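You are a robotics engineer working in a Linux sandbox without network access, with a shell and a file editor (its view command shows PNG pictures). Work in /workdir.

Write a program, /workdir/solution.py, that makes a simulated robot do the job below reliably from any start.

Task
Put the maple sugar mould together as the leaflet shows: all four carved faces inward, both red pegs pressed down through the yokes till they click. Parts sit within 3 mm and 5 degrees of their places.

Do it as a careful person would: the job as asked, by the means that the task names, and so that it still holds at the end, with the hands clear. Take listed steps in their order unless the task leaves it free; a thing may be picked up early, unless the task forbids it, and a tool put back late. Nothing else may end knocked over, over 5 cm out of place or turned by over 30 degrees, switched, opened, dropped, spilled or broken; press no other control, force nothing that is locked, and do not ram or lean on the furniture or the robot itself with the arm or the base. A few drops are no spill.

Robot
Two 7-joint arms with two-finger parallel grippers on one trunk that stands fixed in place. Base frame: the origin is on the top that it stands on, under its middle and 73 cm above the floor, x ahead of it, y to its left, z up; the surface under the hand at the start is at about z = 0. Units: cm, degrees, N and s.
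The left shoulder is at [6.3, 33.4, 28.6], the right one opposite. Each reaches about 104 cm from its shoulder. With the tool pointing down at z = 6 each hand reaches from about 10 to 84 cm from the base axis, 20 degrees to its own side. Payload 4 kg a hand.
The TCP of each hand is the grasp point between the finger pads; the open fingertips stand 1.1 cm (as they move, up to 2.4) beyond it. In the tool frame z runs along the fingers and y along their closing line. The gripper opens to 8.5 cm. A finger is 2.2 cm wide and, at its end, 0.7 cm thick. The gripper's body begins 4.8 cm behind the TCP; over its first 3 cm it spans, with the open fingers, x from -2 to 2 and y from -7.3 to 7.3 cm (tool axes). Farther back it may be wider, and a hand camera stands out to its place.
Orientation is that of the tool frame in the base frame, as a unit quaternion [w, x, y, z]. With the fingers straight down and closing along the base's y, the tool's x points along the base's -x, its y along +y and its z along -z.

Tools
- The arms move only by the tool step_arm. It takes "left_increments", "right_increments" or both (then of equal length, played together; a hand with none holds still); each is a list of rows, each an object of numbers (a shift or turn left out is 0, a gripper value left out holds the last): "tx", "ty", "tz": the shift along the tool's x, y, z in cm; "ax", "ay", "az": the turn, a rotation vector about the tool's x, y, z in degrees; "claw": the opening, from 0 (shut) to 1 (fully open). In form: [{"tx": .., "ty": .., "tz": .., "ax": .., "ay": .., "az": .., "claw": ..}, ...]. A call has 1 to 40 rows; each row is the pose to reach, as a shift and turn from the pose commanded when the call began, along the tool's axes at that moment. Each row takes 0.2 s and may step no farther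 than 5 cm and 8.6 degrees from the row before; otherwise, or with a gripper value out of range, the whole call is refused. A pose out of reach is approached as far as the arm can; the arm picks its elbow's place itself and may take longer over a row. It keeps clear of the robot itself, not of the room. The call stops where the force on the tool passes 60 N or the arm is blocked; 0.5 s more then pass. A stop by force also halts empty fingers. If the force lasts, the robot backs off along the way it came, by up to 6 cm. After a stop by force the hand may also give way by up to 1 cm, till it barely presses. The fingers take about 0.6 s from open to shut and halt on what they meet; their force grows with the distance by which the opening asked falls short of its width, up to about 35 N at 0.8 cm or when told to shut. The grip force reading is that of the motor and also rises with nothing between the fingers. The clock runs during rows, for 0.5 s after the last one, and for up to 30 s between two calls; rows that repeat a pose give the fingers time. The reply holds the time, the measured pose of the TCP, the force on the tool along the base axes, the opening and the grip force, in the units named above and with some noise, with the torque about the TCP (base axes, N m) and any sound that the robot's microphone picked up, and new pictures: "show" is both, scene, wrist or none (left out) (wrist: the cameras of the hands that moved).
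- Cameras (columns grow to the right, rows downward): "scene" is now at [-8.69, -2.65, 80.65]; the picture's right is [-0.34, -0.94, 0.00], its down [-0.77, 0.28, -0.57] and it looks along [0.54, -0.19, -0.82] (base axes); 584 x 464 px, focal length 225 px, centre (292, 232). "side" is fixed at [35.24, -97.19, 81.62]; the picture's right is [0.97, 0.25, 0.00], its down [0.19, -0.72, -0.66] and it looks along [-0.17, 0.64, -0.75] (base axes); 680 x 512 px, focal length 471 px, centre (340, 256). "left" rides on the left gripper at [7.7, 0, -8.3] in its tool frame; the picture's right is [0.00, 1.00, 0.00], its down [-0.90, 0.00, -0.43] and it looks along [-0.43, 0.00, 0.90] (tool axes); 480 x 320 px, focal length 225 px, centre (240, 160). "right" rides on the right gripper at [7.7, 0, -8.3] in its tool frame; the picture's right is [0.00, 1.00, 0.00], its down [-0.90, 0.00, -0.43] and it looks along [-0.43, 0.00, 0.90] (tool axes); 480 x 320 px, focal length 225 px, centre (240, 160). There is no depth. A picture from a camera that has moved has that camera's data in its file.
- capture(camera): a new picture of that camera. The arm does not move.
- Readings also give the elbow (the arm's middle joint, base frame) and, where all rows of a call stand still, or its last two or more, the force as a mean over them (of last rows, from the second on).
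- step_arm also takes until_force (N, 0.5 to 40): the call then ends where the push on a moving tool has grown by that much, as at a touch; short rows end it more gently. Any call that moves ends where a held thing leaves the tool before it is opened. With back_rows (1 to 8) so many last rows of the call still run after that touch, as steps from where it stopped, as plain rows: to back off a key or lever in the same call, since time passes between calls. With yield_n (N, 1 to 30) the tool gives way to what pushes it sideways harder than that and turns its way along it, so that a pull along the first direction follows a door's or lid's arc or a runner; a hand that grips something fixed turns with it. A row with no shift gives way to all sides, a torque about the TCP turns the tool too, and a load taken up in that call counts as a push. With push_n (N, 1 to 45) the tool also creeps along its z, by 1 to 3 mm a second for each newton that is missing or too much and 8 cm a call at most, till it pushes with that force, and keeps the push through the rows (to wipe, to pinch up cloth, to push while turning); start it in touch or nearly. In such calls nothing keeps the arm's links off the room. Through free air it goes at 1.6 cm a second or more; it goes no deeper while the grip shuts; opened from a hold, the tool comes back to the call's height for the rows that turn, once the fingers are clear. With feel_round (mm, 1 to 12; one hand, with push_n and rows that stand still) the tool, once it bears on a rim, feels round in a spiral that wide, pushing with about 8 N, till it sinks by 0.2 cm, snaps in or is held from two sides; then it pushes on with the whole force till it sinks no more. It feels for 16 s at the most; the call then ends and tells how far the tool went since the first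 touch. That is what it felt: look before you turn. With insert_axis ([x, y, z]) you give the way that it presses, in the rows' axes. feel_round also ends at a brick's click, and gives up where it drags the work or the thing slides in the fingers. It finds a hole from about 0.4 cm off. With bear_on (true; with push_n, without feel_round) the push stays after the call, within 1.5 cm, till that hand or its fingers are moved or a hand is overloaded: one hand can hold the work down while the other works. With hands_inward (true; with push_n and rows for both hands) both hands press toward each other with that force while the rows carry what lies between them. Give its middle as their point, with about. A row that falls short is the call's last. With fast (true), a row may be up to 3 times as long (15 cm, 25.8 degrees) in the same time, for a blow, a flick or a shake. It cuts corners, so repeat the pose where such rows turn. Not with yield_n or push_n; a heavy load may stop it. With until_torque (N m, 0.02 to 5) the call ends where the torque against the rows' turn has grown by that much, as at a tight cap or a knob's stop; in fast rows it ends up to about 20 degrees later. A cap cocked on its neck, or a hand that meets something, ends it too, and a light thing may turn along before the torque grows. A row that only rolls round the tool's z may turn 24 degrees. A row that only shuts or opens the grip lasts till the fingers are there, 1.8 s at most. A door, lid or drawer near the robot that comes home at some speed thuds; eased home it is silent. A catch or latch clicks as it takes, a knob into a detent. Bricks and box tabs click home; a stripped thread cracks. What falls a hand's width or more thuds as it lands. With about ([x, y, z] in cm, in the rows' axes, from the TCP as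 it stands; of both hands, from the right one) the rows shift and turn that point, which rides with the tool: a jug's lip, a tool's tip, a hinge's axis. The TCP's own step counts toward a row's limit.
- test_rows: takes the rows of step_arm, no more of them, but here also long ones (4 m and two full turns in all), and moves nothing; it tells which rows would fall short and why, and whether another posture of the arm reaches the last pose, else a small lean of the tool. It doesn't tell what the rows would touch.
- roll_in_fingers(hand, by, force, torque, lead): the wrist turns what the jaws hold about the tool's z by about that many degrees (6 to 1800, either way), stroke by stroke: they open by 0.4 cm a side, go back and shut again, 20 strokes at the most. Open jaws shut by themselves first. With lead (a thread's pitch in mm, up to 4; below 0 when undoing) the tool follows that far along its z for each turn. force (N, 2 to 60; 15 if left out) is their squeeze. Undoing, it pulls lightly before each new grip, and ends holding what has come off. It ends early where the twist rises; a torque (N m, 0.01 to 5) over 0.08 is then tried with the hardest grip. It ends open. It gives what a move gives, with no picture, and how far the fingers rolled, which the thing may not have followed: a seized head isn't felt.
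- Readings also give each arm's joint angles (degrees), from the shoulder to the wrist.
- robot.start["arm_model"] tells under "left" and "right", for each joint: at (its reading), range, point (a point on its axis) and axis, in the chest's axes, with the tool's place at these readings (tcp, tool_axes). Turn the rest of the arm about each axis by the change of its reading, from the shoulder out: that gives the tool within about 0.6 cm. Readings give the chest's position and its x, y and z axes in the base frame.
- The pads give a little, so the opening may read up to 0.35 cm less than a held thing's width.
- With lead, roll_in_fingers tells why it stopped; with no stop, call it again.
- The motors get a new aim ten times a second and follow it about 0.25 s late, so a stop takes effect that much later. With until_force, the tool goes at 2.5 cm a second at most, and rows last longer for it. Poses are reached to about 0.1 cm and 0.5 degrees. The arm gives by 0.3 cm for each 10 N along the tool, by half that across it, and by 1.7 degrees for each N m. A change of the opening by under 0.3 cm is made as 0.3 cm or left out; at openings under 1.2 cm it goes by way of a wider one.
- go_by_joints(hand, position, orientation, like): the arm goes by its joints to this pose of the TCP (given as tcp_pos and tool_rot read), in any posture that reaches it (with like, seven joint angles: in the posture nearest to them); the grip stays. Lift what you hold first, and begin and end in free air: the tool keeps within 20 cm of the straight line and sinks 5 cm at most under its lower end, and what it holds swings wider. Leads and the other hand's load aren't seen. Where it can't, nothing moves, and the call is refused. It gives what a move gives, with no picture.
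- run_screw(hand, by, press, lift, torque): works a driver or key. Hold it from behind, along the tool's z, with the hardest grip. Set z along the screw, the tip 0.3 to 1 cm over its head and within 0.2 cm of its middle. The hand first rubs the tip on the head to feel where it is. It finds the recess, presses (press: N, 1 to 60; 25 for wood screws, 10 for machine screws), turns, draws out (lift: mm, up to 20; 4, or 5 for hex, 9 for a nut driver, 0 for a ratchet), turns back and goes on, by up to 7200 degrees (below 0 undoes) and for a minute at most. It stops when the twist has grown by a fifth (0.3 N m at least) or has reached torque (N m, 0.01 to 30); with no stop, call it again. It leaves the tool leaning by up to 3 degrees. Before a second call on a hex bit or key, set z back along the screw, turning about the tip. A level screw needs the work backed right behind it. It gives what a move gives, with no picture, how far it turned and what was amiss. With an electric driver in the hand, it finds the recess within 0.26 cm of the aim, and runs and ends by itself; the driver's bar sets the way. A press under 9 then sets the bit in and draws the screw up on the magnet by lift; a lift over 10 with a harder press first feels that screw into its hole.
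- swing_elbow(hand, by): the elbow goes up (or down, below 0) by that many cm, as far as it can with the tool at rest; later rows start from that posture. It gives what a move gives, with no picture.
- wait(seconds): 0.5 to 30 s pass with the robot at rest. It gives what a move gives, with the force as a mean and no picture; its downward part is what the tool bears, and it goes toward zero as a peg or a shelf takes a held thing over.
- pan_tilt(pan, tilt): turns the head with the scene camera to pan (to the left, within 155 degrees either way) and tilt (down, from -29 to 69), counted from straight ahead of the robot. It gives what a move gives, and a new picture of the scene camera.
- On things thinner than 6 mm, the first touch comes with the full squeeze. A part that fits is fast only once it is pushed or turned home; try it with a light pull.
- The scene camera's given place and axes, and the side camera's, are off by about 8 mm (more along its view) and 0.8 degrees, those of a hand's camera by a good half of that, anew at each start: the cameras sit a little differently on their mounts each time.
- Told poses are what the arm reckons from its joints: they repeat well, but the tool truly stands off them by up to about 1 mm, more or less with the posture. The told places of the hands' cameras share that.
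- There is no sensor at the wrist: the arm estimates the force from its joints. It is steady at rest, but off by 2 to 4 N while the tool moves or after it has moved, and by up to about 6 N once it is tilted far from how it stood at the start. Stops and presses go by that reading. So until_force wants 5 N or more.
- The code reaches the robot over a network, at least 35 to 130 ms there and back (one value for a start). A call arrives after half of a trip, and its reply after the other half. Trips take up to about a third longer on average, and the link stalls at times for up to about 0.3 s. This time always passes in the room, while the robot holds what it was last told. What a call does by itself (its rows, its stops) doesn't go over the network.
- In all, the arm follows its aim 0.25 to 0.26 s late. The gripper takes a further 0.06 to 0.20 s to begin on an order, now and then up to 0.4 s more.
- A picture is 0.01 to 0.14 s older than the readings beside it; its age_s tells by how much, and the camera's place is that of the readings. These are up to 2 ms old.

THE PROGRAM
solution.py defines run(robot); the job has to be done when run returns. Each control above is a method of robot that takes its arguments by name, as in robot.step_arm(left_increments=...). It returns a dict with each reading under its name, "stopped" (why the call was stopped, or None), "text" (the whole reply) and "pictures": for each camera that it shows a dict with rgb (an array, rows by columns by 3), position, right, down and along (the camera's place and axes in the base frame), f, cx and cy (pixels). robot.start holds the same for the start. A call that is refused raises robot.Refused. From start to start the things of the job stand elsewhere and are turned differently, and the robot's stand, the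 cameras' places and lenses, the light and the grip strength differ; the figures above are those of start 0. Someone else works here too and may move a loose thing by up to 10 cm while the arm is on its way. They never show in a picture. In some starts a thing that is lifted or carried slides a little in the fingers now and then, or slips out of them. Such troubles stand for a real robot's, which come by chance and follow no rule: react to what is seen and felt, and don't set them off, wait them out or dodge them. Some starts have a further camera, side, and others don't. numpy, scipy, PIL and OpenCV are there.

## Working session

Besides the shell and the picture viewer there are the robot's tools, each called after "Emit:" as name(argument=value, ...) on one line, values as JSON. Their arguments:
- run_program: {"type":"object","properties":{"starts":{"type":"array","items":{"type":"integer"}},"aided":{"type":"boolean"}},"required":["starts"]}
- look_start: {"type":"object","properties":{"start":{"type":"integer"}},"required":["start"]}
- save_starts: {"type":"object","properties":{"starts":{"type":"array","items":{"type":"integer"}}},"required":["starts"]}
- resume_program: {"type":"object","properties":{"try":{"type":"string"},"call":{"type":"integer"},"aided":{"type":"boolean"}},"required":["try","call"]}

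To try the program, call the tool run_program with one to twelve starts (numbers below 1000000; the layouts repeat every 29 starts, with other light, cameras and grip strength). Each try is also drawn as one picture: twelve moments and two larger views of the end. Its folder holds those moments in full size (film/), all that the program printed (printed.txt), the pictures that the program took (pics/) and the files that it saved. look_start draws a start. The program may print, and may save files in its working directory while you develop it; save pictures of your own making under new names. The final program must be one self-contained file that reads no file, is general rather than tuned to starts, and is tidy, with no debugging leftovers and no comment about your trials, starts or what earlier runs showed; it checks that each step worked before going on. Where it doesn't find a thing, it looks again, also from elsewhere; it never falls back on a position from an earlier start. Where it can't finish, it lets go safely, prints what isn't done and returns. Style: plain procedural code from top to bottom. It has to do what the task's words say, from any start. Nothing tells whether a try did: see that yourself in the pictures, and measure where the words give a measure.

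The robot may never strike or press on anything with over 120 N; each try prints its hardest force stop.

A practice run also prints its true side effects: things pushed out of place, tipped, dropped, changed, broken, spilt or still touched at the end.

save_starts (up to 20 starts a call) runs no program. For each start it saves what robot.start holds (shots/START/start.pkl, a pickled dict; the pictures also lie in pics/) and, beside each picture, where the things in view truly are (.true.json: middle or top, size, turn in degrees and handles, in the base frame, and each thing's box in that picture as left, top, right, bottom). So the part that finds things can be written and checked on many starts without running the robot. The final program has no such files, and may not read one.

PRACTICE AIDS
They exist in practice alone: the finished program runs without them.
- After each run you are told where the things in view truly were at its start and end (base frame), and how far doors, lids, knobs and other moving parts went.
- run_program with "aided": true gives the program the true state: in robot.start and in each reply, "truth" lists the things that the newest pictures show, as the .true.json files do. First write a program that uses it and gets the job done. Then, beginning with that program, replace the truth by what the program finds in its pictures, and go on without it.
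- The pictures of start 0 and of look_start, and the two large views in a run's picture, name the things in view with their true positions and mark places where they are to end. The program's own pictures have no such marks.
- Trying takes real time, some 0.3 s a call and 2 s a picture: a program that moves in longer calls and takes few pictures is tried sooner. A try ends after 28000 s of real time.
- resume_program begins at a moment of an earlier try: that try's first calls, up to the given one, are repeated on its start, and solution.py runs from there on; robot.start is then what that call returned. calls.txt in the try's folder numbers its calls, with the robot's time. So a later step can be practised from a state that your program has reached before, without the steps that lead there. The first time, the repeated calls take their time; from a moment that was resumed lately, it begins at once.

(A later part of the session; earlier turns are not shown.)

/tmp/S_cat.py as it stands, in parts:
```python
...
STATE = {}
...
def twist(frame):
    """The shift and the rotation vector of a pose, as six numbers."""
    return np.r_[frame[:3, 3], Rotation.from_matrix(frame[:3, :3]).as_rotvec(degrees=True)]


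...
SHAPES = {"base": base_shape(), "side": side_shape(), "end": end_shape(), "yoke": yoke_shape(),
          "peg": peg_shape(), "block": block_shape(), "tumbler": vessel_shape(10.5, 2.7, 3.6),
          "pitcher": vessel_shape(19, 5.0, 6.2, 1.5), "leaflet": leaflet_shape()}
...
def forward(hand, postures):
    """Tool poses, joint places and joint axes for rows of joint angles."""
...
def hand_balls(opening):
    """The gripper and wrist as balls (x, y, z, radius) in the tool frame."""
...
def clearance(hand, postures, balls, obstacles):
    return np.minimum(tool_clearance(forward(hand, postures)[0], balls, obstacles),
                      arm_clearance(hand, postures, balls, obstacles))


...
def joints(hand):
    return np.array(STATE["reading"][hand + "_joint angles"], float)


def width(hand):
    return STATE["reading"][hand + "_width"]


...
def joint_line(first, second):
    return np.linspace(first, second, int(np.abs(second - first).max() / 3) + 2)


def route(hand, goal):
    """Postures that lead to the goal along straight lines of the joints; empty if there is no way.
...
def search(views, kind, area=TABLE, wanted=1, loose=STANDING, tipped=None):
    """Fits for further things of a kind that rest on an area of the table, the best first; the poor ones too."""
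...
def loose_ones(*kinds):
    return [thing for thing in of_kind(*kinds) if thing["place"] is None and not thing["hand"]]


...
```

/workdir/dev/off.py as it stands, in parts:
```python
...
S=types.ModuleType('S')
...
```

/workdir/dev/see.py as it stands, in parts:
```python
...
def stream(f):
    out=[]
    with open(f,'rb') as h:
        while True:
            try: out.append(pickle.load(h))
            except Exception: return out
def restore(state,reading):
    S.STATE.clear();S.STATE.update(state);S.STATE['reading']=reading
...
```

View /tmp/a.png

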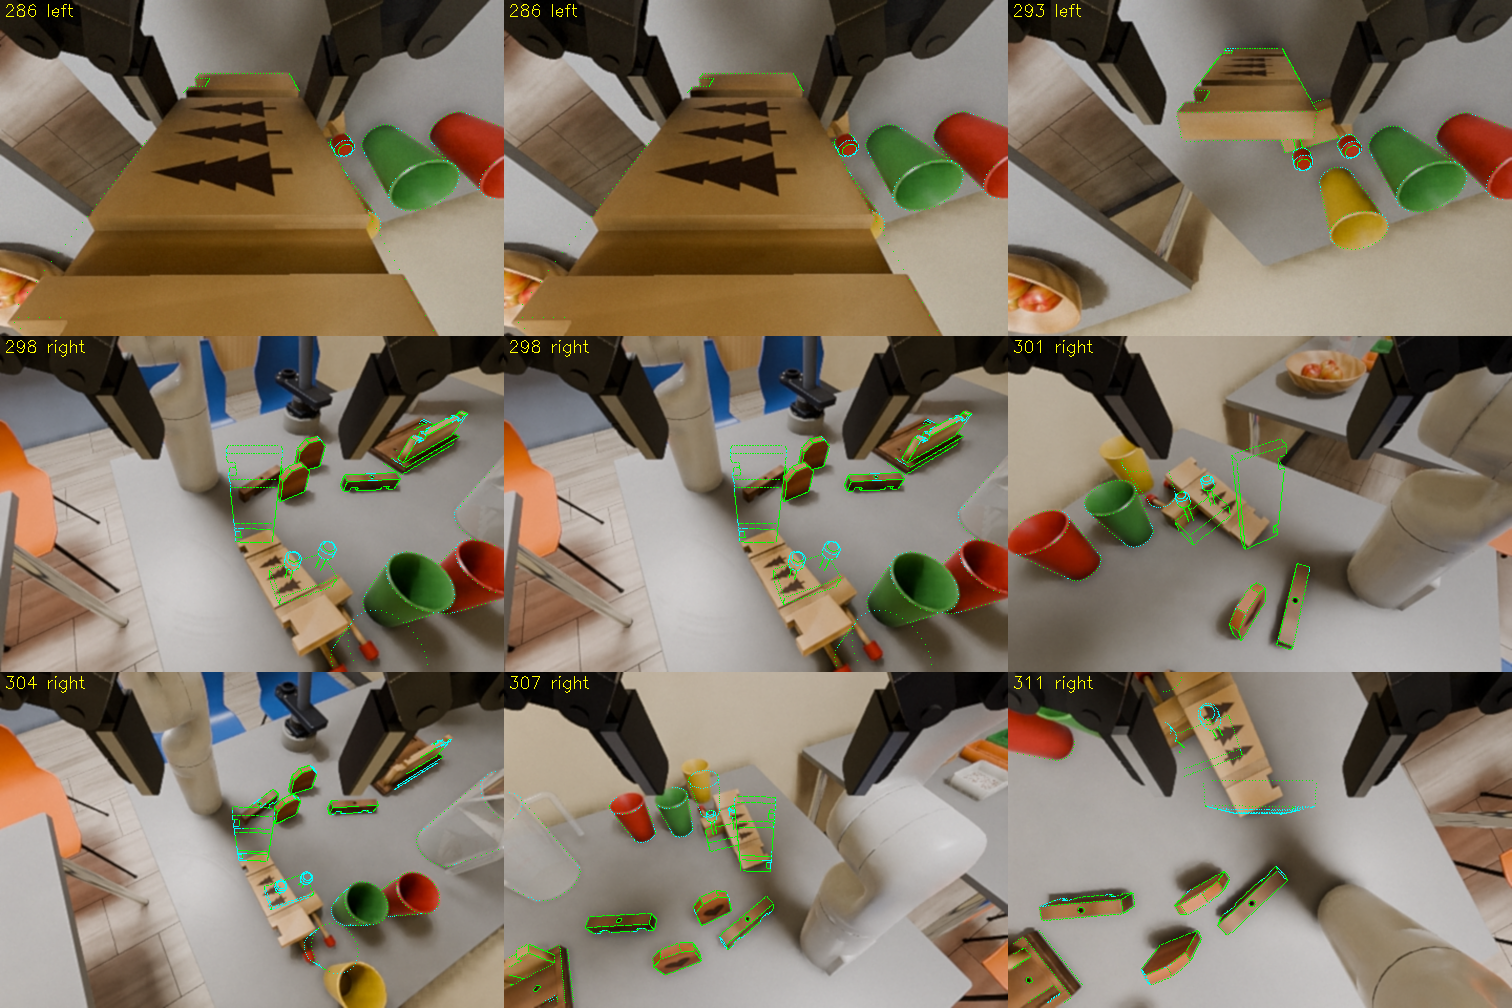

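```bash
cd /workdir; export OMP_NUM_THREADS=1; cat > /tmp/q.py <<'E'
import sys; sys.path.insert(0,'/workdir/dev')
from see import *
np.set_printoptions(precision=1,suppress=True,linewidth=200)
R='/workdir/runs/024_start202'
P=stream(R+'/pics.pkl'); ST=stream(R+'/states.pkl')
pc={p[0]:p for p in P}
restore(pc[293][4],pc[293][3])
side=S.loose_ones('side')[0]; print(S.twist(side['pose']))
ob=[(side['pose']@f,h,r) for f,h,r in S.SHAPES['side']['bulk']]
def show(h,q):
  for a,b in zip(q,q[1:]):
    L=S.joint_line(a,b); T,Pl,_=S.forward(h,L)
    c=S.clearance(h,L,S.hand_balls(S.width(h)),ob)
    for i in range(0,min(len(L),16),1 if a is q[0] else 4): print(L[i],T[i,:3,3],T[i,:3,2].round(2),round(c[i],1))
    print()
rt=S.route('left',S.STATE['park']['left']); print(rt)
show('left',[S.joints('left')]+rt)
rd=dict(pc[293][3]); rd['left_joint angles']=pc[298][3]['left_joint angles']; S.STATE['reading']=rd
g=np.array(pc[298][3]['right_joint angles']); L=S.joint_line(S.joints('right'),g); print(S.clearance('right',L,S.hand_balls(8.5),ob))
E
python3 /tmp/q.py; grep -A14 "plan side.*stage \[ *[-0-9.]* *[-0-9.]* *10\. " runs/01[5-9]*/log.txt runs/024*/log.txt | grep "plan side\|put down\|FAILED\|picked" | cut -c1-170 | sed 's/.log.txt//' | awk '{print $1,$2,$3,$4,$5,$(NF-7),$(NF-6),$(NF-5),$(NF-4)}' | head -90
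```

```text
[ 27.7 -27.1  10.   46.7 -80.9  46.7]
[array([  69.5,   31.2,    4.5,   94.1,   65.3,   63. , -139.8]), array([   1.6,   11.4,  -24.9,  105. ,   16.8,   98.9, -109. ]), array([ -35.4,   -2.3,    0.1,  100.8,    0. ,   81.4, -129.4])]
[  92.7   43.2   -3.9   96.4   87.8   54.4 -131.4] [ 24.8 -29.1  19.9] [ 0.8 -0.4 -0.5] 0.7
[  89.8   41.7   -2.9   96.1   85.    55.5 -132.4] [ 29.1 -27.   21.4] [ 0.8 -0.3 -0.5] 0.8
[  86.9   40.2   -1.8   95.8   82.2   56.5 -133.5] [ 33.1 -24.5  22.9] [ 0.8 -0.3 -0.5] 3.3
[  84.    38.7   -0.8   95.5   79.3   57.6 -134.5] [ 36.8 -21.6  24.3] [ 0.8 -0.2 -0.5] 6.2
[  81.1   37.2    0.3   95.2   76.5   58.7 -135.6] [ 40.2 -18.5  25.5] [ 0.9 -0.1 -0.5] 9.4
[  78.2   35.7    1.3   94.9   73.7   59.7 -136.6] [ 43.3 -15.2  26.8] [ 0.9 -0.  -0.5] 12.8
[  75.3   34.2    2.4   94.6   70.9   60.8 -137.7] [ 46.  -11.8  27.9] [ 0.9  0.1 -0.5] 16.2
[  72.4   32.7    3.4   94.3   68.1   61.9 -138.7] [48.3 -8.1 28.9] [ 0.8  0.1 -0.5] 19.8
[  69.5   31.2    4.5   94.1   65.3   63.  -139.8] [50.3 -4.4 29.9] [ 0.8  0.2 -0.5] 23.3

[  69.5   31.2    4.5   94.1   65.3   63.  -139.8] [50.3 -4.4 29.9] [ 0.8  0.2 -0.5] 23.3
[  57.7   27.8   -0.6   96.    56.8   69.2 -134.4] [50.7  6.5 29. ] [ 0.7  0.4 -0.6] 25.5
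[  45.9   24.3   -5.7   97.9   48.4   75.5 -129.1] [48.3 16.  28.4] [ 0.5  0.5 -0.7] 23.9
[  34.1   20.9  -10.9   99.8   40.    81.7 -123.7] [43.8 23.5 28.3] [ 0.2  0.6 -0.8] 21.3

[   1.6   11.4  -24.9  105.    16.8   98.9 -109. ] [26.6 32.8 31.4] [-0.4  0.4 -0.8] 8.2
[  -9.8    7.2  -17.2  103.7   11.6   93.5 -115.3] [28.3 36.3 31.4] [-0.4  0.2 -0.9] 10.4
[ -21.2    3.    -9.5  102.4    6.4   88.2 -121.6] [29.9 41.4 32.3] [-0.2  0.1 -1. ] 13.5
[ -32.6   -1.2   -1.8  101.1    1.3   82.8 -127.9] [30.2 48.1 34.3] [-0.1 -0.  -1. ] 16.2

[ 9.1  9.7 10.4 11.1 11.8 12.5 12.6 12.7 12.8 12.9 13.1 13.4 13.6 14.  14.4 14.8 15.4 15.9]
runs/015_start19:[266 918s] plan side left stage [ 34.858 -1.65
runs/015_start19-[275 942s] picked [ 0.046 [ 0.046 0.064 -0.03awk: cmd. line:1: (FILENAME=- FNR=3) fatal: attempt to access field -2
```

```bash
cd /workdir; python3 - <<'E'
import glob,re
for f in sorted(glob.glob('runs/01[5-9]*/log.txt')+glob.glob('runs/024*/log.txt')):
    L=[l for l in open(f) if re.search(r'\] (plan |put down|FAILED|picked|STOP.*left the tool|DROP)',l)]
    for i,l in enumerate(L):
        m=re.search(r'plan side.*stage \[([^\]]*)\]',l)
        if m and abs(float(m.group(1).split()[2])-10)<.1:
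            print(f[5:-8],l.split()[0],' | '.join(' '.join(x.split()[2:4])[:14]+('*' if 'stage' in x else '') for x in L[i+1:i+7]))
E
```

```text
015_start19 [266 picked [ | put down | plan side | picked [-0.024 | DROP left | FAILED
015_start19 [388 FAILED | plan side* | picked [0.071 | put down | plan side | picked [-0.019
015_start19 [461 picked [0.071 | put down | plan side | picked [-0.019 | plan side | picked [-0.043
015_start20 [504 picked [-0.047 | put down | plan side* | picked [ | put down | plan side
017_start26 [176 picked [-0.055 | put down | plan side | picked [-0.015 | plan side | picked [-0.023
017_start6 [154 picked [ | put down | plan side | picked [-0.019 | plan side* | picked [
017_start9 [159 picked [-0.008 | put down | plan side | picked [ | plan end | picked [-0.023
018_start102 [1247 picked [-0.022 | put down | plan side | picked [-0.04 | FAILED | plan side*
018_start103 [282 picked [-0.038 | put down | plan side | picked [ | FAILED | plan side*
018_start104 [161 picked [-0.048 | put down | FAILED | plan side* | FAILED | FAILED
018_start105 [136 picked [ | put down | plan side | picked [-0.024 | plan side | picked [
018_start106 [141 picked [ | put down | plan side | FAILED | plan side | picked [
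018_start107 [133 picked [ | put down | plan side | picked [ | plan side | picked [
019_start117 [210 picked [-0.008 | put down | plan side | picked [ | plan side | picked [
019_start119 [131 picked [ | put down | plan side | picked [ | plan side | picked [
019_start120 [284 picked [-0.056 | put down | plan side | picked [-0.071 | plan side | picked [
024_start202 [187 picked [-0.004 | STOP step_arm | FAILED | plan side* | picked [ | put down
024_start202 [266 picked [ | put down | plan side* | FAILED | plan side* | picked [-0.06
024_start202 [307 FAILED | plan side* | picked [-0.06 | put down | plan side | picked [
024_start202 [454 picked [-0.06 | put down | plan side | picked [ | FAILED | plan side
```

```bash
cd /workdir; export OMP_NUM_THREADS=1; grep "^\[\(49[0-9]\|50[0-9]\|51[0-9]\|52[0-5]\) " runs/024_start202/log.txt | cut -c1-200; python3 dev/see.py runs/024_start202 500 501 511 512 520 525 -s 1.05 -c 3
```

```text
[491 1787s] refit side [ 0.    -0.01  -0.023  0.058 -0.004 -0.001] 0.698 203.400
[492 1789s] picked [ 0.019 -0.017 -0.063 -0.127 -0.087 -0.021] 1.480
[497 1806s] watch 11 117.758
[501 1816s] held [ 0.062 -0.038 -0.009  0.027  0.993  0.207] 0.242 0.242 576.900 229
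[501 1816s] mould [((0.85), 628), ((0.88), 671), ((0.25), 588)] [ 0.002 -0.025 -0.019  0.029  0.276  0.225]
[501 1816s] FAILED
[504 1823s] seated? side [ 0.073 -0.023  0.002 -0.05   0.06   0.124] 0.857 0.856 651.800
[504 1823s] plan side left 87.361 [ -0.79    0.025   6.01   -0.304 149.811  -0.041] mould [18.365 18.552  1.38  -0.188 -0.157 93.258]
[508 1833s] watch 12 117.618
[512 1840s] held [ 0.447 -0.012 -0.433  0.014  4.548  0.029] 0.286 0.221 513.000 229
[512 1840s] mould [((0.84), 627), ((0.86), 665), ((0.23), 588)] [-0.001 -0.018 -0.018  0.022  0.241  0.184]
[512 1840s] FAILED
[515 1848s] seated? side [ 0.064 -0.023  0.013 -0.028  0.095  0.142] 0.858 0.857 652.600
[515 1848s] plan side left 35.487 [ -0.793   0.018   6.009  -0.248 149.846  -0.035] stage [ 32. -18.   0.   0.   0.  30.]
[518 1865s] watch 15 109.527
[519 1865s] around [('tumbler', (0.85), 70), ('tumbler', (0.82), 79), ('yoke', (0.88), 260)]
[519 1865s] held [-2.23   0.032  1.142 -0.014 11.141  0.127] 0.310 0.148 141.600 229
[521 1906s] STOP step_arm stopped in row 13 (left hand): the force on the tool changed by as much as was asked; the commanded pose now lies on the
[521 1906s] put down 0.175
[525 1911s] refit side [ 0.026  0.009  0.    -0.    -0.    -0.035] 0.776 229.100
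[525 1911s] FAILED
```

View /tmp/a.png

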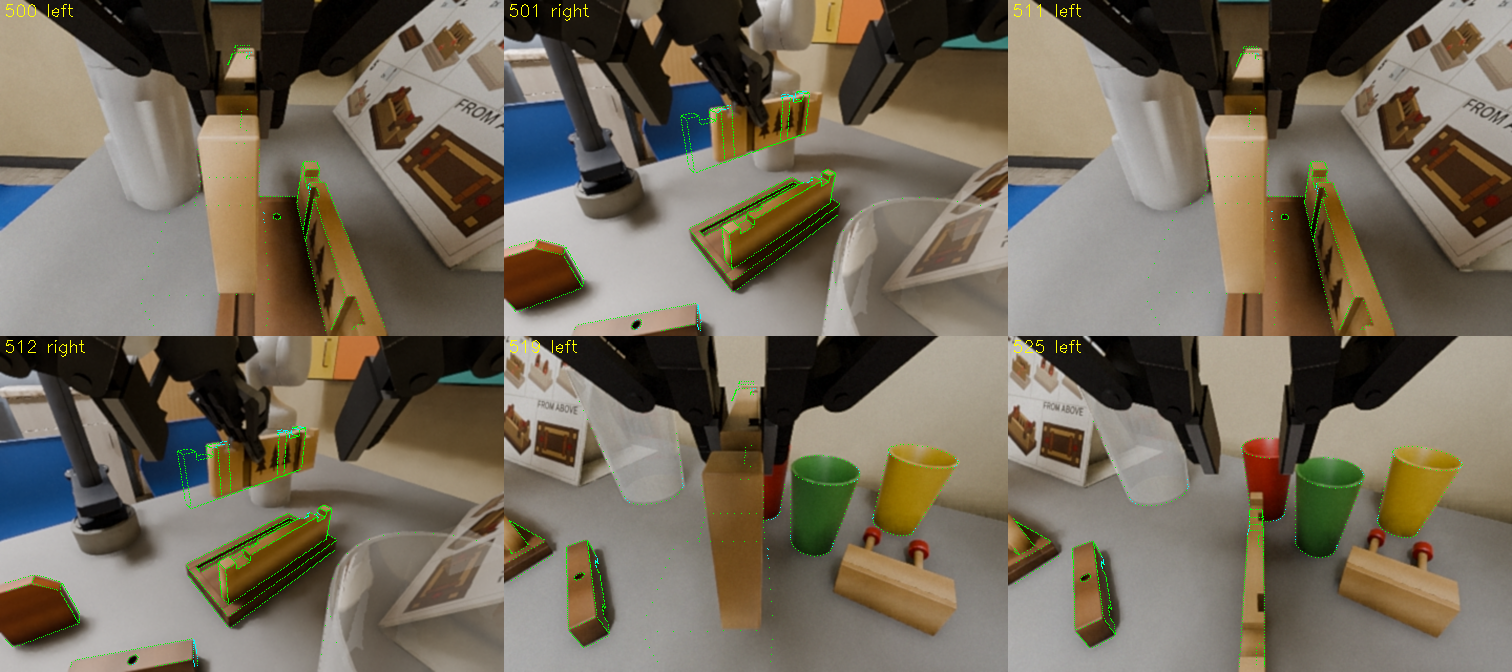

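```bash
cd /workdir; wc -l src/*.py; cat src/1_head.py src/3_arm.py
```

```text
    68 src/1_head.py
   166 src/2_shapes.py
   372 src/3_arm.py
   532 src/4_vision.py
   382 src/5_look.py
   252 src/6_plan.py
   403 src/7_work.py
  2175 total
"""Puts the maple sugar mould together: sides, ends, yokes and pegs, in the leaflet's order.

Lengths are in cm and angles in degrees. A pose is a 4 x 4 matrix in the base frame.
Everything is found with the two hand cameras, by fitting the edges of known shapes.
"""
import functools
import itertools

import cv2
import numpy as np
from scipy import fft, ndimage
from scipy.spatial import cKDTree
from scipy.spatial.transform import Rotation

HANDS = ("left", "right")
STATE = {}


# ---------------------------------------------------------------- poses

def pose(shift=(0, 0, 0), turn=(0, 0, 0)):
    """A pose from a shift and a rotation vector."""
    frame = np.eye(4)
    frame[:3, :3] = Rotation.from_rotvec(turn, degrees=True).as_matrix()
    frame[:3, 3] = shift
    return frame


def twist(frame):
    """The shift and the rotation vector of a pose, as six numbers."""
    return np.r_[frame[:3, 3], Rotation.from_matrix(frame[:3, :3]).as_rotvec(degrees=True)]


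def inverse(frame):
    return np.linalg.inv(frame)


def apply(frame, points):
    return np.asarray(points, float) @ frame[:3, :3].T + frame[:3, 3]


def raised(frame, height):
    return pose((0, 0, height)) @ frame


def gap(first, second):
    """How far two poses are apart: distance and angle."""
    change = twist(inverse(first) @ second)
    return np.linalg.norm(change[:3]), np.linalg.norm(change[3:])


def pointing_down(place, yaw, tilt=0.0):
    """A tool pose with the camera looking toward yaw and the fingers tilted that way."""
    return pose(place, (0, 0, yaw)) @ pose(turn=(0, 180 - tilt, 0))


def heading(way):
    return np.degrees(np.arctan2(way[1], way[0]))


def grid(*axes):
    return np.array(list(itertools.product(*axes)), float)


def unit(vectors):
    return vectors / np.maximum(np.linalg.norm(vectors, axis=-1, keepdims=True), 1e-9)


# ---------------------------------------------------------------- the arms' geometry

UPPER_ARM, FOREARM, WRIST_TO_TCP, COLUMN = 42.08, 31.44, 30.95, 4.9
FULL_OPENING = 8.5
SWIVELS = np.arange(-70, 71, 10.0)


def read_arm_models(start):
    origin, axes = np.array(start["chest position"], float), np.array(start["chest axes"], float)
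    STATE["arm"] = {}
    for hand in HANDS:
        model = start["arm_model"][hand]
        points = np.array(model["point"]) @ axes + origin
        ways = unit(np.array(model["axis"]) @ axes)
        STATE["arm"][hand] = {
            "at": np.array(model["at"]), "range": np.array(model["range"]), "points": points, "axes": ways,
            "crosses": np.cross(np.eye(3), ways[:, None]), "tcp": np.array(model["tcp"]) @ axes + origin,
            "tool": Rotation.from_matrix((np.array(model["tool_axes"]) @ axes).T).as_matrix(),
            "shoulder": np.r_[points[0, :2], points[1, 2]]}


def forward(hand, postures):
    """Tool poses, joint places and joint axes for rows of joint angles."""
    arm = STATE["arm"][hand]
    angles = np.radians(np.atleast_2d(postures) - arm["at"])[:, :, None, None]
    count = len(angles)
    turn, shift = np.tile(np.eye(3), (count, 1, 1)), np.zeros((count, 3))
    places, axes = np.empty((count, 7, 3)), np.empty((count, 7, 3))
    turns = np.eye(3) + np.sin(angles) * arm["crosses"] + (1 - np.cos(angles)) * (arm["crosses"] @ arm["crosses"])
    for j in range(7):
        places[:, j] = turn @ arm["points"][j] + shift
        axes[:, j] = turn @ arm["axes"][j]
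        turn = turn @ turns[:, j]
        shift = places[:, j] - turn @ arm["points"][j]
    tools = np.tile(np.eye(4), (count, 1, 1))
    tools[:, :3, :3], tools[:, :3, 3] = turn @ arm["tool"], turn @ arm["tcp"] + shift
    return tools, places, axes


def follow(hand, postures, tool, rounds=4):
    """Moves the joints as little as they can to reach a tool pose; also tells which postures got there."""
    postures = np.atleast_2d(postures)
    for _ in range(rounds):
        tools, places, axes = forward(hand, postures)
        turn = Rotation.from_matrix(tool[:3, :3] @ tools[:, :3, :3].transpose(0, 2, 1)).as_rotvec()
        miss = np.c_[tool[:3, 3] - tools[:, :3, 3], 20 * turn]
        lever = np.concatenate([np.cross(axes, tools[:, None, :3, 3] - places), 20 * axes], 2)
        step = lever @ np.linalg.solve(lever.transpose(0, 2, 1) @ lever + 0.05 * np.eye(6), miss[..., None])
        postures = postures + np.degrees(step[..., 0])
    return postures, np.linalg.norm(miss, axis=1) < 0.1


def joint_room(hand, postures):
    """Degrees left to each joint's nearer end."""
    ends = STATE["arm"][hand]["range"]
    return np.minimum(postures - ends[:, 0], ends[:, 1] - postures)


def within_range(hand, postures):
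    return (joint_room(hand, postures) > [8, 8, 8, 3.5, 8, 4, 8]).all(axis=-1)


def postures_for(hand, tool):
    """Joint angles that reach a tool pose, for a fan of elbow places."""
    mirror = np.diag([1.0, 1.0 if hand == "left" else -1.0, 1.0])
    wrist = mirror @ (tool[:3, 3] - WRIST_TO_TCP * tool[:3, 2] - STATE["arm"][hand]["shoulder"])
    reach = np.linalg.norm(wrist)
    if not 24 < reach < UPPER_ARM + FOREARM - 1:
        return np.zeros((0, 7))
    line = wrist / reach
    along = (UPPER_ARM ** 2 - FOREARM ** 2 + reach ** 2) / (2 * reach)
    up = unit(np.array([0, 0, 1.0]) - line * line[2])
    swivel = np.radians(SWIVELS)[:, None]
    elbow = along * line + np.sqrt(UPPER_ARM ** 2 - along ** 2) * (
        np.cos(swivel) * up + np.sin(swivel) * np.cross(line, up))
    q1, q2 = np.arctan2(elbow[:, 1], elbow[:, 0]), np.arccos(elbow[:, 2] / UPPER_ARM)
    q1, q2 = np.r_[q1, q1 + np.pi], np.r_[q2, -q2]
    upper = Rotation.from_euler("ZY", np.c_[q1, q2])
    fore = upper.inv().apply(np.tile(unit(wrist - elbow), (2, 1)))
    q3, q4 = np.arctan2(fore[:, 1], fore[:, 0]), np.arccos(fore[:, 2])
    rest = (upper * Rotation.from_euler("ZY", np.c_[q3, q4])).inv().as_matrix() \
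        @ mirror @ tool[:3, :3] @ mirror @ np.diag([-1.0, -1.0, 1.0])
    q5, q6 = np.arctan2(rest[:, 1, 2], rest[:, 0, 2]), np.arccos(np.clip(rest[:, 2, 2], -1, 1))
    q7 = np.arctan2(rest[:, 2, 1], -rest[:, 2, 0])
    postures, reached = follow(hand, np.degrees(np.c_[-q1, q2, q3, q4, q5, q6, q7]), tool)
    postures = (postures + 180) % 360 - 180
    return postures[reached & within_range(hand, postures)]


def strain(hand, postures):
    """A cost that grows as a posture twists, stretches or nears the joints' ends."""
    near = np.maximum(0, [25, 20, 25, 9, 25, 14, 25] - joint_room(hand, postures))
    return (near ** 2 @ [0.2, 0.2, 0.2, 2, 0.2, 0.6, 0.2] + 0.3 * np.abs(postures[:, 2]) + 0.2 * np.abs(postures[:, 4])
            + np.maximum(0, np.abs(postures[:, 0]) - 100) + np.maximum(0, 40 - postures[:, 3])
            + np.maximum(0, 25 - postures[:, 5]))


def fingertip(opening):
    """How far the fingertips stand beyond the TCP."""
    return np.sqrt(5.7 ** 2 - (opening / 2 - 0.6) ** 2) - 3.3


def hand_balls(opening):
    """The gripper and wrist as balls (x, y, z, radius) in the tool frame."""
    half, tip = opening / 2, fingertip(opening)
    finger = [grid((-1.1, 0, 1.1), (half, half + 0.7), [tip], [0]),
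              grid((-1.1, 0, 1.1), (half, half + 1.3), tip - np.array([0.7, 1.6, 2.6, 3.6]), [0])]
    knuckle = [np.interp(opening, (0, 3.4, 8.5), way) for way in ((4.8, 5.6, 6.1), (-6.0, -6.8, -8.3))]
    for y, z in np.linspace((half + 1.8, tip - 4.9), knuckle, 4):
        finger.append(grid((-0.7, 0.7), [y], [z], [1.3]))
    finger = np.concatenate(finger)
    return np.concatenate([
        finger, finger * [1, -1, 1, 1], grid([0], (-2.2, 0, 2.2), (-6.8, -8.5), [2.1]),
        grid([0], [0], (-12, -15, -18, -21, -24), [4.0]), grid([0], [0], (-28, -31), [5.2]),
        grid([-4.0], [0], (-9.5, -11), [2.1]), [[8.3, 0, -9.7, 2.4], [5.5, 0, -11.3, 1.2]],
        grid([6.5], (-2.7, 0, 2.7), [-14.8], [2.1])])


def arm_balls(places):
    """Centres of balls along the upper arm and the forearm."""
    share = np.linspace(0, 1, 8)[1:, None]
    return np.concatenate([places[:, None, a] + share * (places[:, None, b] - places[:, None, a])
                           for a, b in ((1, 3), (3, 5))], 1)


# ---------------------------------------------------------------- keeping clear

def rod(first, second, radius):
    """An obstacle is a pose, half sizes and a radius that rounds it about its z."""
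    first, second = np.array(first, float), np.array(second, float)
    frame = pose((first + second) / 2)
    frame[:3, :3] = Rotation.align_vectors([second - first], [[0, 0, 1]])[0].as_matrix()
    return frame, np.array([0, 0, np.linalg.norm(second - first) / 2]), radius


def fixed_robot():
    """The mast with its foot, bracket and head, and the arms' columns."""
    found = [rod((0, 0, 0), (0, 0, 8), 5.0), (pose((-2.2, 0, 9)), np.array([7.0, 0.3, 2.0]), 2.8),
             rod((0, 0, 10), (-16, 0, 75), 2.2), rod((-13, 0, 68), (-13, 0, 92), 9.0)]
    for hand in HANDS:
        x, y, z = STATE["arm"][hand]["shoulder"]
        found += [rod((x, y, 0), (x, y, z - 8), COLUMN), rod((x, y, z - 8), (x, y, z + 5), 6.3)]
    return found


def other_hand(hand):
    return HANDS[hand == "left"]


def robot_obstacles(hand, posture=None):
    """What of the robot this hand must keep clear of, with the other arm as it is now or in a given posture."""
    other = other_hand(hand)
    tools, places, _ = forward(other, joints(other) if posture is None else posture)
    elbow, wrist = places[0, 3], places[0, 5]
    found = fixed_robot() + [rod(places[0, 1], elbow + 5 * unit(elbow - places[0, 1]), 6.5),
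                             rod(elbow, wrist + 5 * unit(wrist - elbow), 6.5),
                             rod(*apply(tools[0], [(0, 0, -36), (0, 0, -17)]), 6.5),
                             rod(*apply(tools[0], [(2, 0, -17), (2, 0, 2.5)]), 9.5)]
    return [(frame, half + [0, 0, 0.5], radius + 0.5) for frame, half, radius in found]


def thing_obstacles(skip=()):
    found = []
    for thing in STATE["things"]:
        if not thing["hand"] and not any(thing is other for other in skip):
            found += [(thing["pose"] @ frame, half, radius) for frame, half, radius in SHAPES[thing["kind"]]["bulk"]]
    return found


def distance_to(obstacles, points):
    nearest = np.full(points.shape[:-1], 99.0)
    for frame, half, radius in obstacles:
        out = np.abs((points - frame[:3, 3]) @ frame[:3, :3]) - half
        flat = np.hypot(np.maximum(out[..., 0], 0), np.maximum(out[..., 1], 0)) \
            + np.minimum(np.maximum(out[..., 0], out[..., 1]), 0) - radius
        nearest = np.minimum(nearest, np.hypot(np.maximum(flat, 0), np.maximum(out[..., 2], 0))
                             + np.minimum(np.maximum(flat, out[..., 2]), 0))
    return nearest


def tool_clearance(tools, balls, obstacles):
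    """The least distance from balls that ride on the tool to the obstacles, for each tool pose."""
    tools = np.reshape(tools, (-1, 4, 4))
    points = balls[:, :3] @ tools[:, :3, :3].transpose(0, 2, 1) + tools[:, None, :3, 3]
    return (distance_to(obstacles, points) - balls[:, 3]).min(axis=1)


def surroundings():
    """The table, and the bounds that keep the arms off the walls ahead and to the left."""
    slab = np.array([200.0, 200.0, 50.0])
    return [(pose((0, 0, -50)), slab, 0), (pose((258, 0, 50)), slab, 0), (pose((0, 268, 50)), slab, 0)]


def all_obstacles(hand):
    return robot_obstacles(hand) + thing_obstacles() + surroundings()


def arm_clearance(hand, postures, balls, obstacles):
    """The least distance of the arm's links from the obstacles, and of the hand from its own upper arm."""
    tools, places, _ = forward(hand, postures)
    centres = arm_balls(places)
    links = (distance_to(obstacles, centres[:, 2:]) - 5.2).min(axis=1)
    low = balls[balls[:, 2] > -22]
    points = low[:, :3] @ tools[:, :3, :3].transpose(0, 2, 1) + tools[:, None, :3, 3]
    way = (places[:, 3] - places[:, 1])[:, None]
    points = points - places[:, None, 1]
    share = np.clip((points * way).sum(axis=2, keepdims=True) / UPPER_ARM ** 2, 0, 1)
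    own = (np.linalg.norm(points - share * way, axis=2) - low[:, 3] - 5.5).min(axis=1)
    return np.minimum(links, own)


def carried_balls(hand, opening=None):
    """The hand as it is now, with what it holds."""
    balls = hand_balls(width(hand) if opening is None else opening)
    for thing in STATE["things"]:
        if thing["hand"] == hand:
            balls = np.r_[balls, load_balls(thing["kind"], thing["held"])]
    return balls


def load_balls(kind, held):
    skin = apply(held, SHAPES[kind]["skin"])
    return np.c_[skin, np.zeros(len(skin))]


def clearance(hand, postures, balls, obstacles):
    return np.minimum(tool_clearance(forward(hand, postures)[0], balls, obstacles),
                      arm_clearance(hand, postures, balls, obstacles))


# ---------------------------------------------------------------- moving

def call(control, **arguments):
    """Runs one of the robot's controls and keeps its readings."""
    reply = getattr(STATE["robot"], control)(**arguments)
    if "left_tcp_pos" in reply:
        STATE["reading"] = reply
    return reply


def joints(hand):
    return np.array(STATE["reading"][hand + "_joint angles"], float)


def width(hand):
    return STATE["reading"][hand + "_width"]


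def force(hand):
    return np.array(STATE["reading"][hand + "_contact_force"], float)


def tool_pose(hand):
    frame = pose(STATE["reading"][hand + "_tcp_pos"])
    frame[:3, :3] = Rotation.from_quat(np.roll(STATE["reading"][hand + "_tool_rot"], -1)).as_matrix()
    return frame


def rows_through(hand, targets, stride=3.0, turn=6.0):
    """Rows that lead in straight lines through tool poses."""
    rows, origin = [], inverse(tool_pose(hand))
    last = np.eye(4)
    for target in targets:
        target = origin @ target
        change = twist(inverse(last) @ target)
        count = int(np.ceil(max(np.linalg.norm(change[:3]) / stride, np.linalg.norm(change[3:]) / turn, 1)))
        for share in np.arange(1, count + 1) / count:
            numbers = twist(last @ pose(change[:3] * share, change[3:] * share))
            rows.append(dict(zip(("tx", "ty", "tz", "ax", "ay", "az"), map(float, numbers))))
        last = target
    return rows


def step(hand, rows, **options):
    return call("step_arm", **{hand + "_increments": rows}, **options)


def move(hand, *targets, stride=3.0, turn=6.0, **options):
    """Moves the tool in straight lines; tells whether it went all the way without a stop."""
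    rows = rows_through(hand, targets, stride, turn)
    if len(rows) > 40:
        return move(hand, *targets, stride=min(stride * 1.3, 4.9), turn=min(turn * 1.3, 8.5), **options)
    reply = step(hand, rows, **options)
    return not reply["stopped"] and "out of reach" not in reply["text"]


def set_opening(hand, opening):
    step(hand, [{"claw": float(np.clip(opening / FULL_OPENING, 0, 1))}] * 2)


def joint_line(first, second):
    return np.linspace(first, second, int(np.abs(second - first).max() / 3) + 2)


def route(hand, goal):
    """Postures that lead to the goal along straight lines of the joints; empty if there is no way.

    Two trees of such lines grow from the start and from the goal till they meet.
    """
    balls, obstacles, ends = carried_balls(hand), all_obstacles(hand), np.array([joints(hand), goal])
    room = clearance(hand, ends, balls, obstacles)

    def advance(first, second):
        line = joint_line(first, second)
        needed = np.minimum(2.5, (room - 0.3 + 0.05 * np.abs(line[:, None] - ends).max(axis=2)).min(axis=1))
        blocked = np.flatnonzero(clearance(hand, line, balls, obstacles) < needed)
        return (line[max(blocked[0] - 2, 0)], False) if len(blocked) else (second, True)

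    if advance(*ends)[1]:
        return [goal]
    random = STATE["random"]
    aims = ends[0] + np.clip(random.normal(0.6, 0.7, (2500, 1)), 0, 1) * (goal - ends[0])
    aims += random.normal(size=(2500, 7)) * [30, 20, 20, 25, 20, 25, 40] * random.uniform(0.2, 1.2, (2500, 1))
    aims = aims[within_range(hand, aims) & (forward(hand, aims)[0][:, 2, 2] < -0.3)]
    trees = [[[end]] for end in ends]
    for number, aim in enumerate(aims[clearance(hand, aims, balls, obstacles) > 4][:500]):
        for tree in trees[::(-1) ** number]:
            branch = min(tree, key=lambda branch: np.linalg.norm(branch[-1] - aim))
            aim, arrived = advance(branch[-1], aim)
            tree.append(branch + [aim])
        if arrived:
            stops, kept = trees[0][-1] + trees[1][-1][-2::-1], [0]
            while kept[-1] < len(stops) - 1:
                kept.append(next(k for k in range(len(stops) - 1, 0, -1)
                                 if k == kept[-1] + 1 or advance(stops[kept[-1]], stops[k])[1]))
            return [stops[k] for k in kept[1:]]
    return []


def legs(hand, first, second):
    """Cuts up a line of the joints till no piece bulges or sags so far that the robot would seek a way of its own."""
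    path = forward(hand, joint_line(first, second))[0][:, :3, 3]
    off = path - np.linspace(path[0], path[-1], len(path))
    if np.linalg.norm(off, axis=1).max() < 11 and off[:, 2].min() > -3:
        return [second]
    return legs(hand, first, (first + second) / 2) + legs(hand, (first + second) / 2, second)


def go_by_joints(hand, posture, splits=2):
    """One straight line of the joints; if the robot refuses it, it is tried in halves."""
    tool = forward(hand, posture)[0][0]
    try:
        return not call("go_by_joints", hand=hand, position=tool[:3, 3].tolist(), like=posture.tolist(),
                        orientation=np.roll(Rotation.from_matrix(tool[:3, :3]).as_quat(), 1).tolist())["stopped"]
    except STATE["robot"].Refused:
        if not splits:
            return None
    return go_by_joints(hand, (joints(hand) + posture) / 2, splits - 1) and go_by_joints(hand, posture, splits - 1)


def travel(hand, goal):
    """Takes the arm to a posture. Gives True if it got there, False if it was stopped, None if there is no way."""
    arrived, stops = None, [joints(hand)] + route(hand, goal)
    for stop in [leg for pair in itertools.pairwise(stops) for leg in legs(hand, *pair)]:
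        arrived = go_by_joints(hand, stop)
        if not arrived:
            break
    return arrived


def ranked_postures(hand, tool, margin=2.0):
    """Clear postures for a tool pose, the easiest first."""
    postures = postures_for(hand, tool)
    if len(postures):
        postures = postures[clearance(hand, postures, carried_balls(hand), all_obstacles(hand)) > margin]
    return postures[np.argsort(strain(hand, postures) + 0.08 * np.abs(postures - joints(hand)).sum(axis=1))]


def go_to(hand, tool):
    return any(travel(hand, posture) for posture in ranked_postures(hand, tool)[:3])
```

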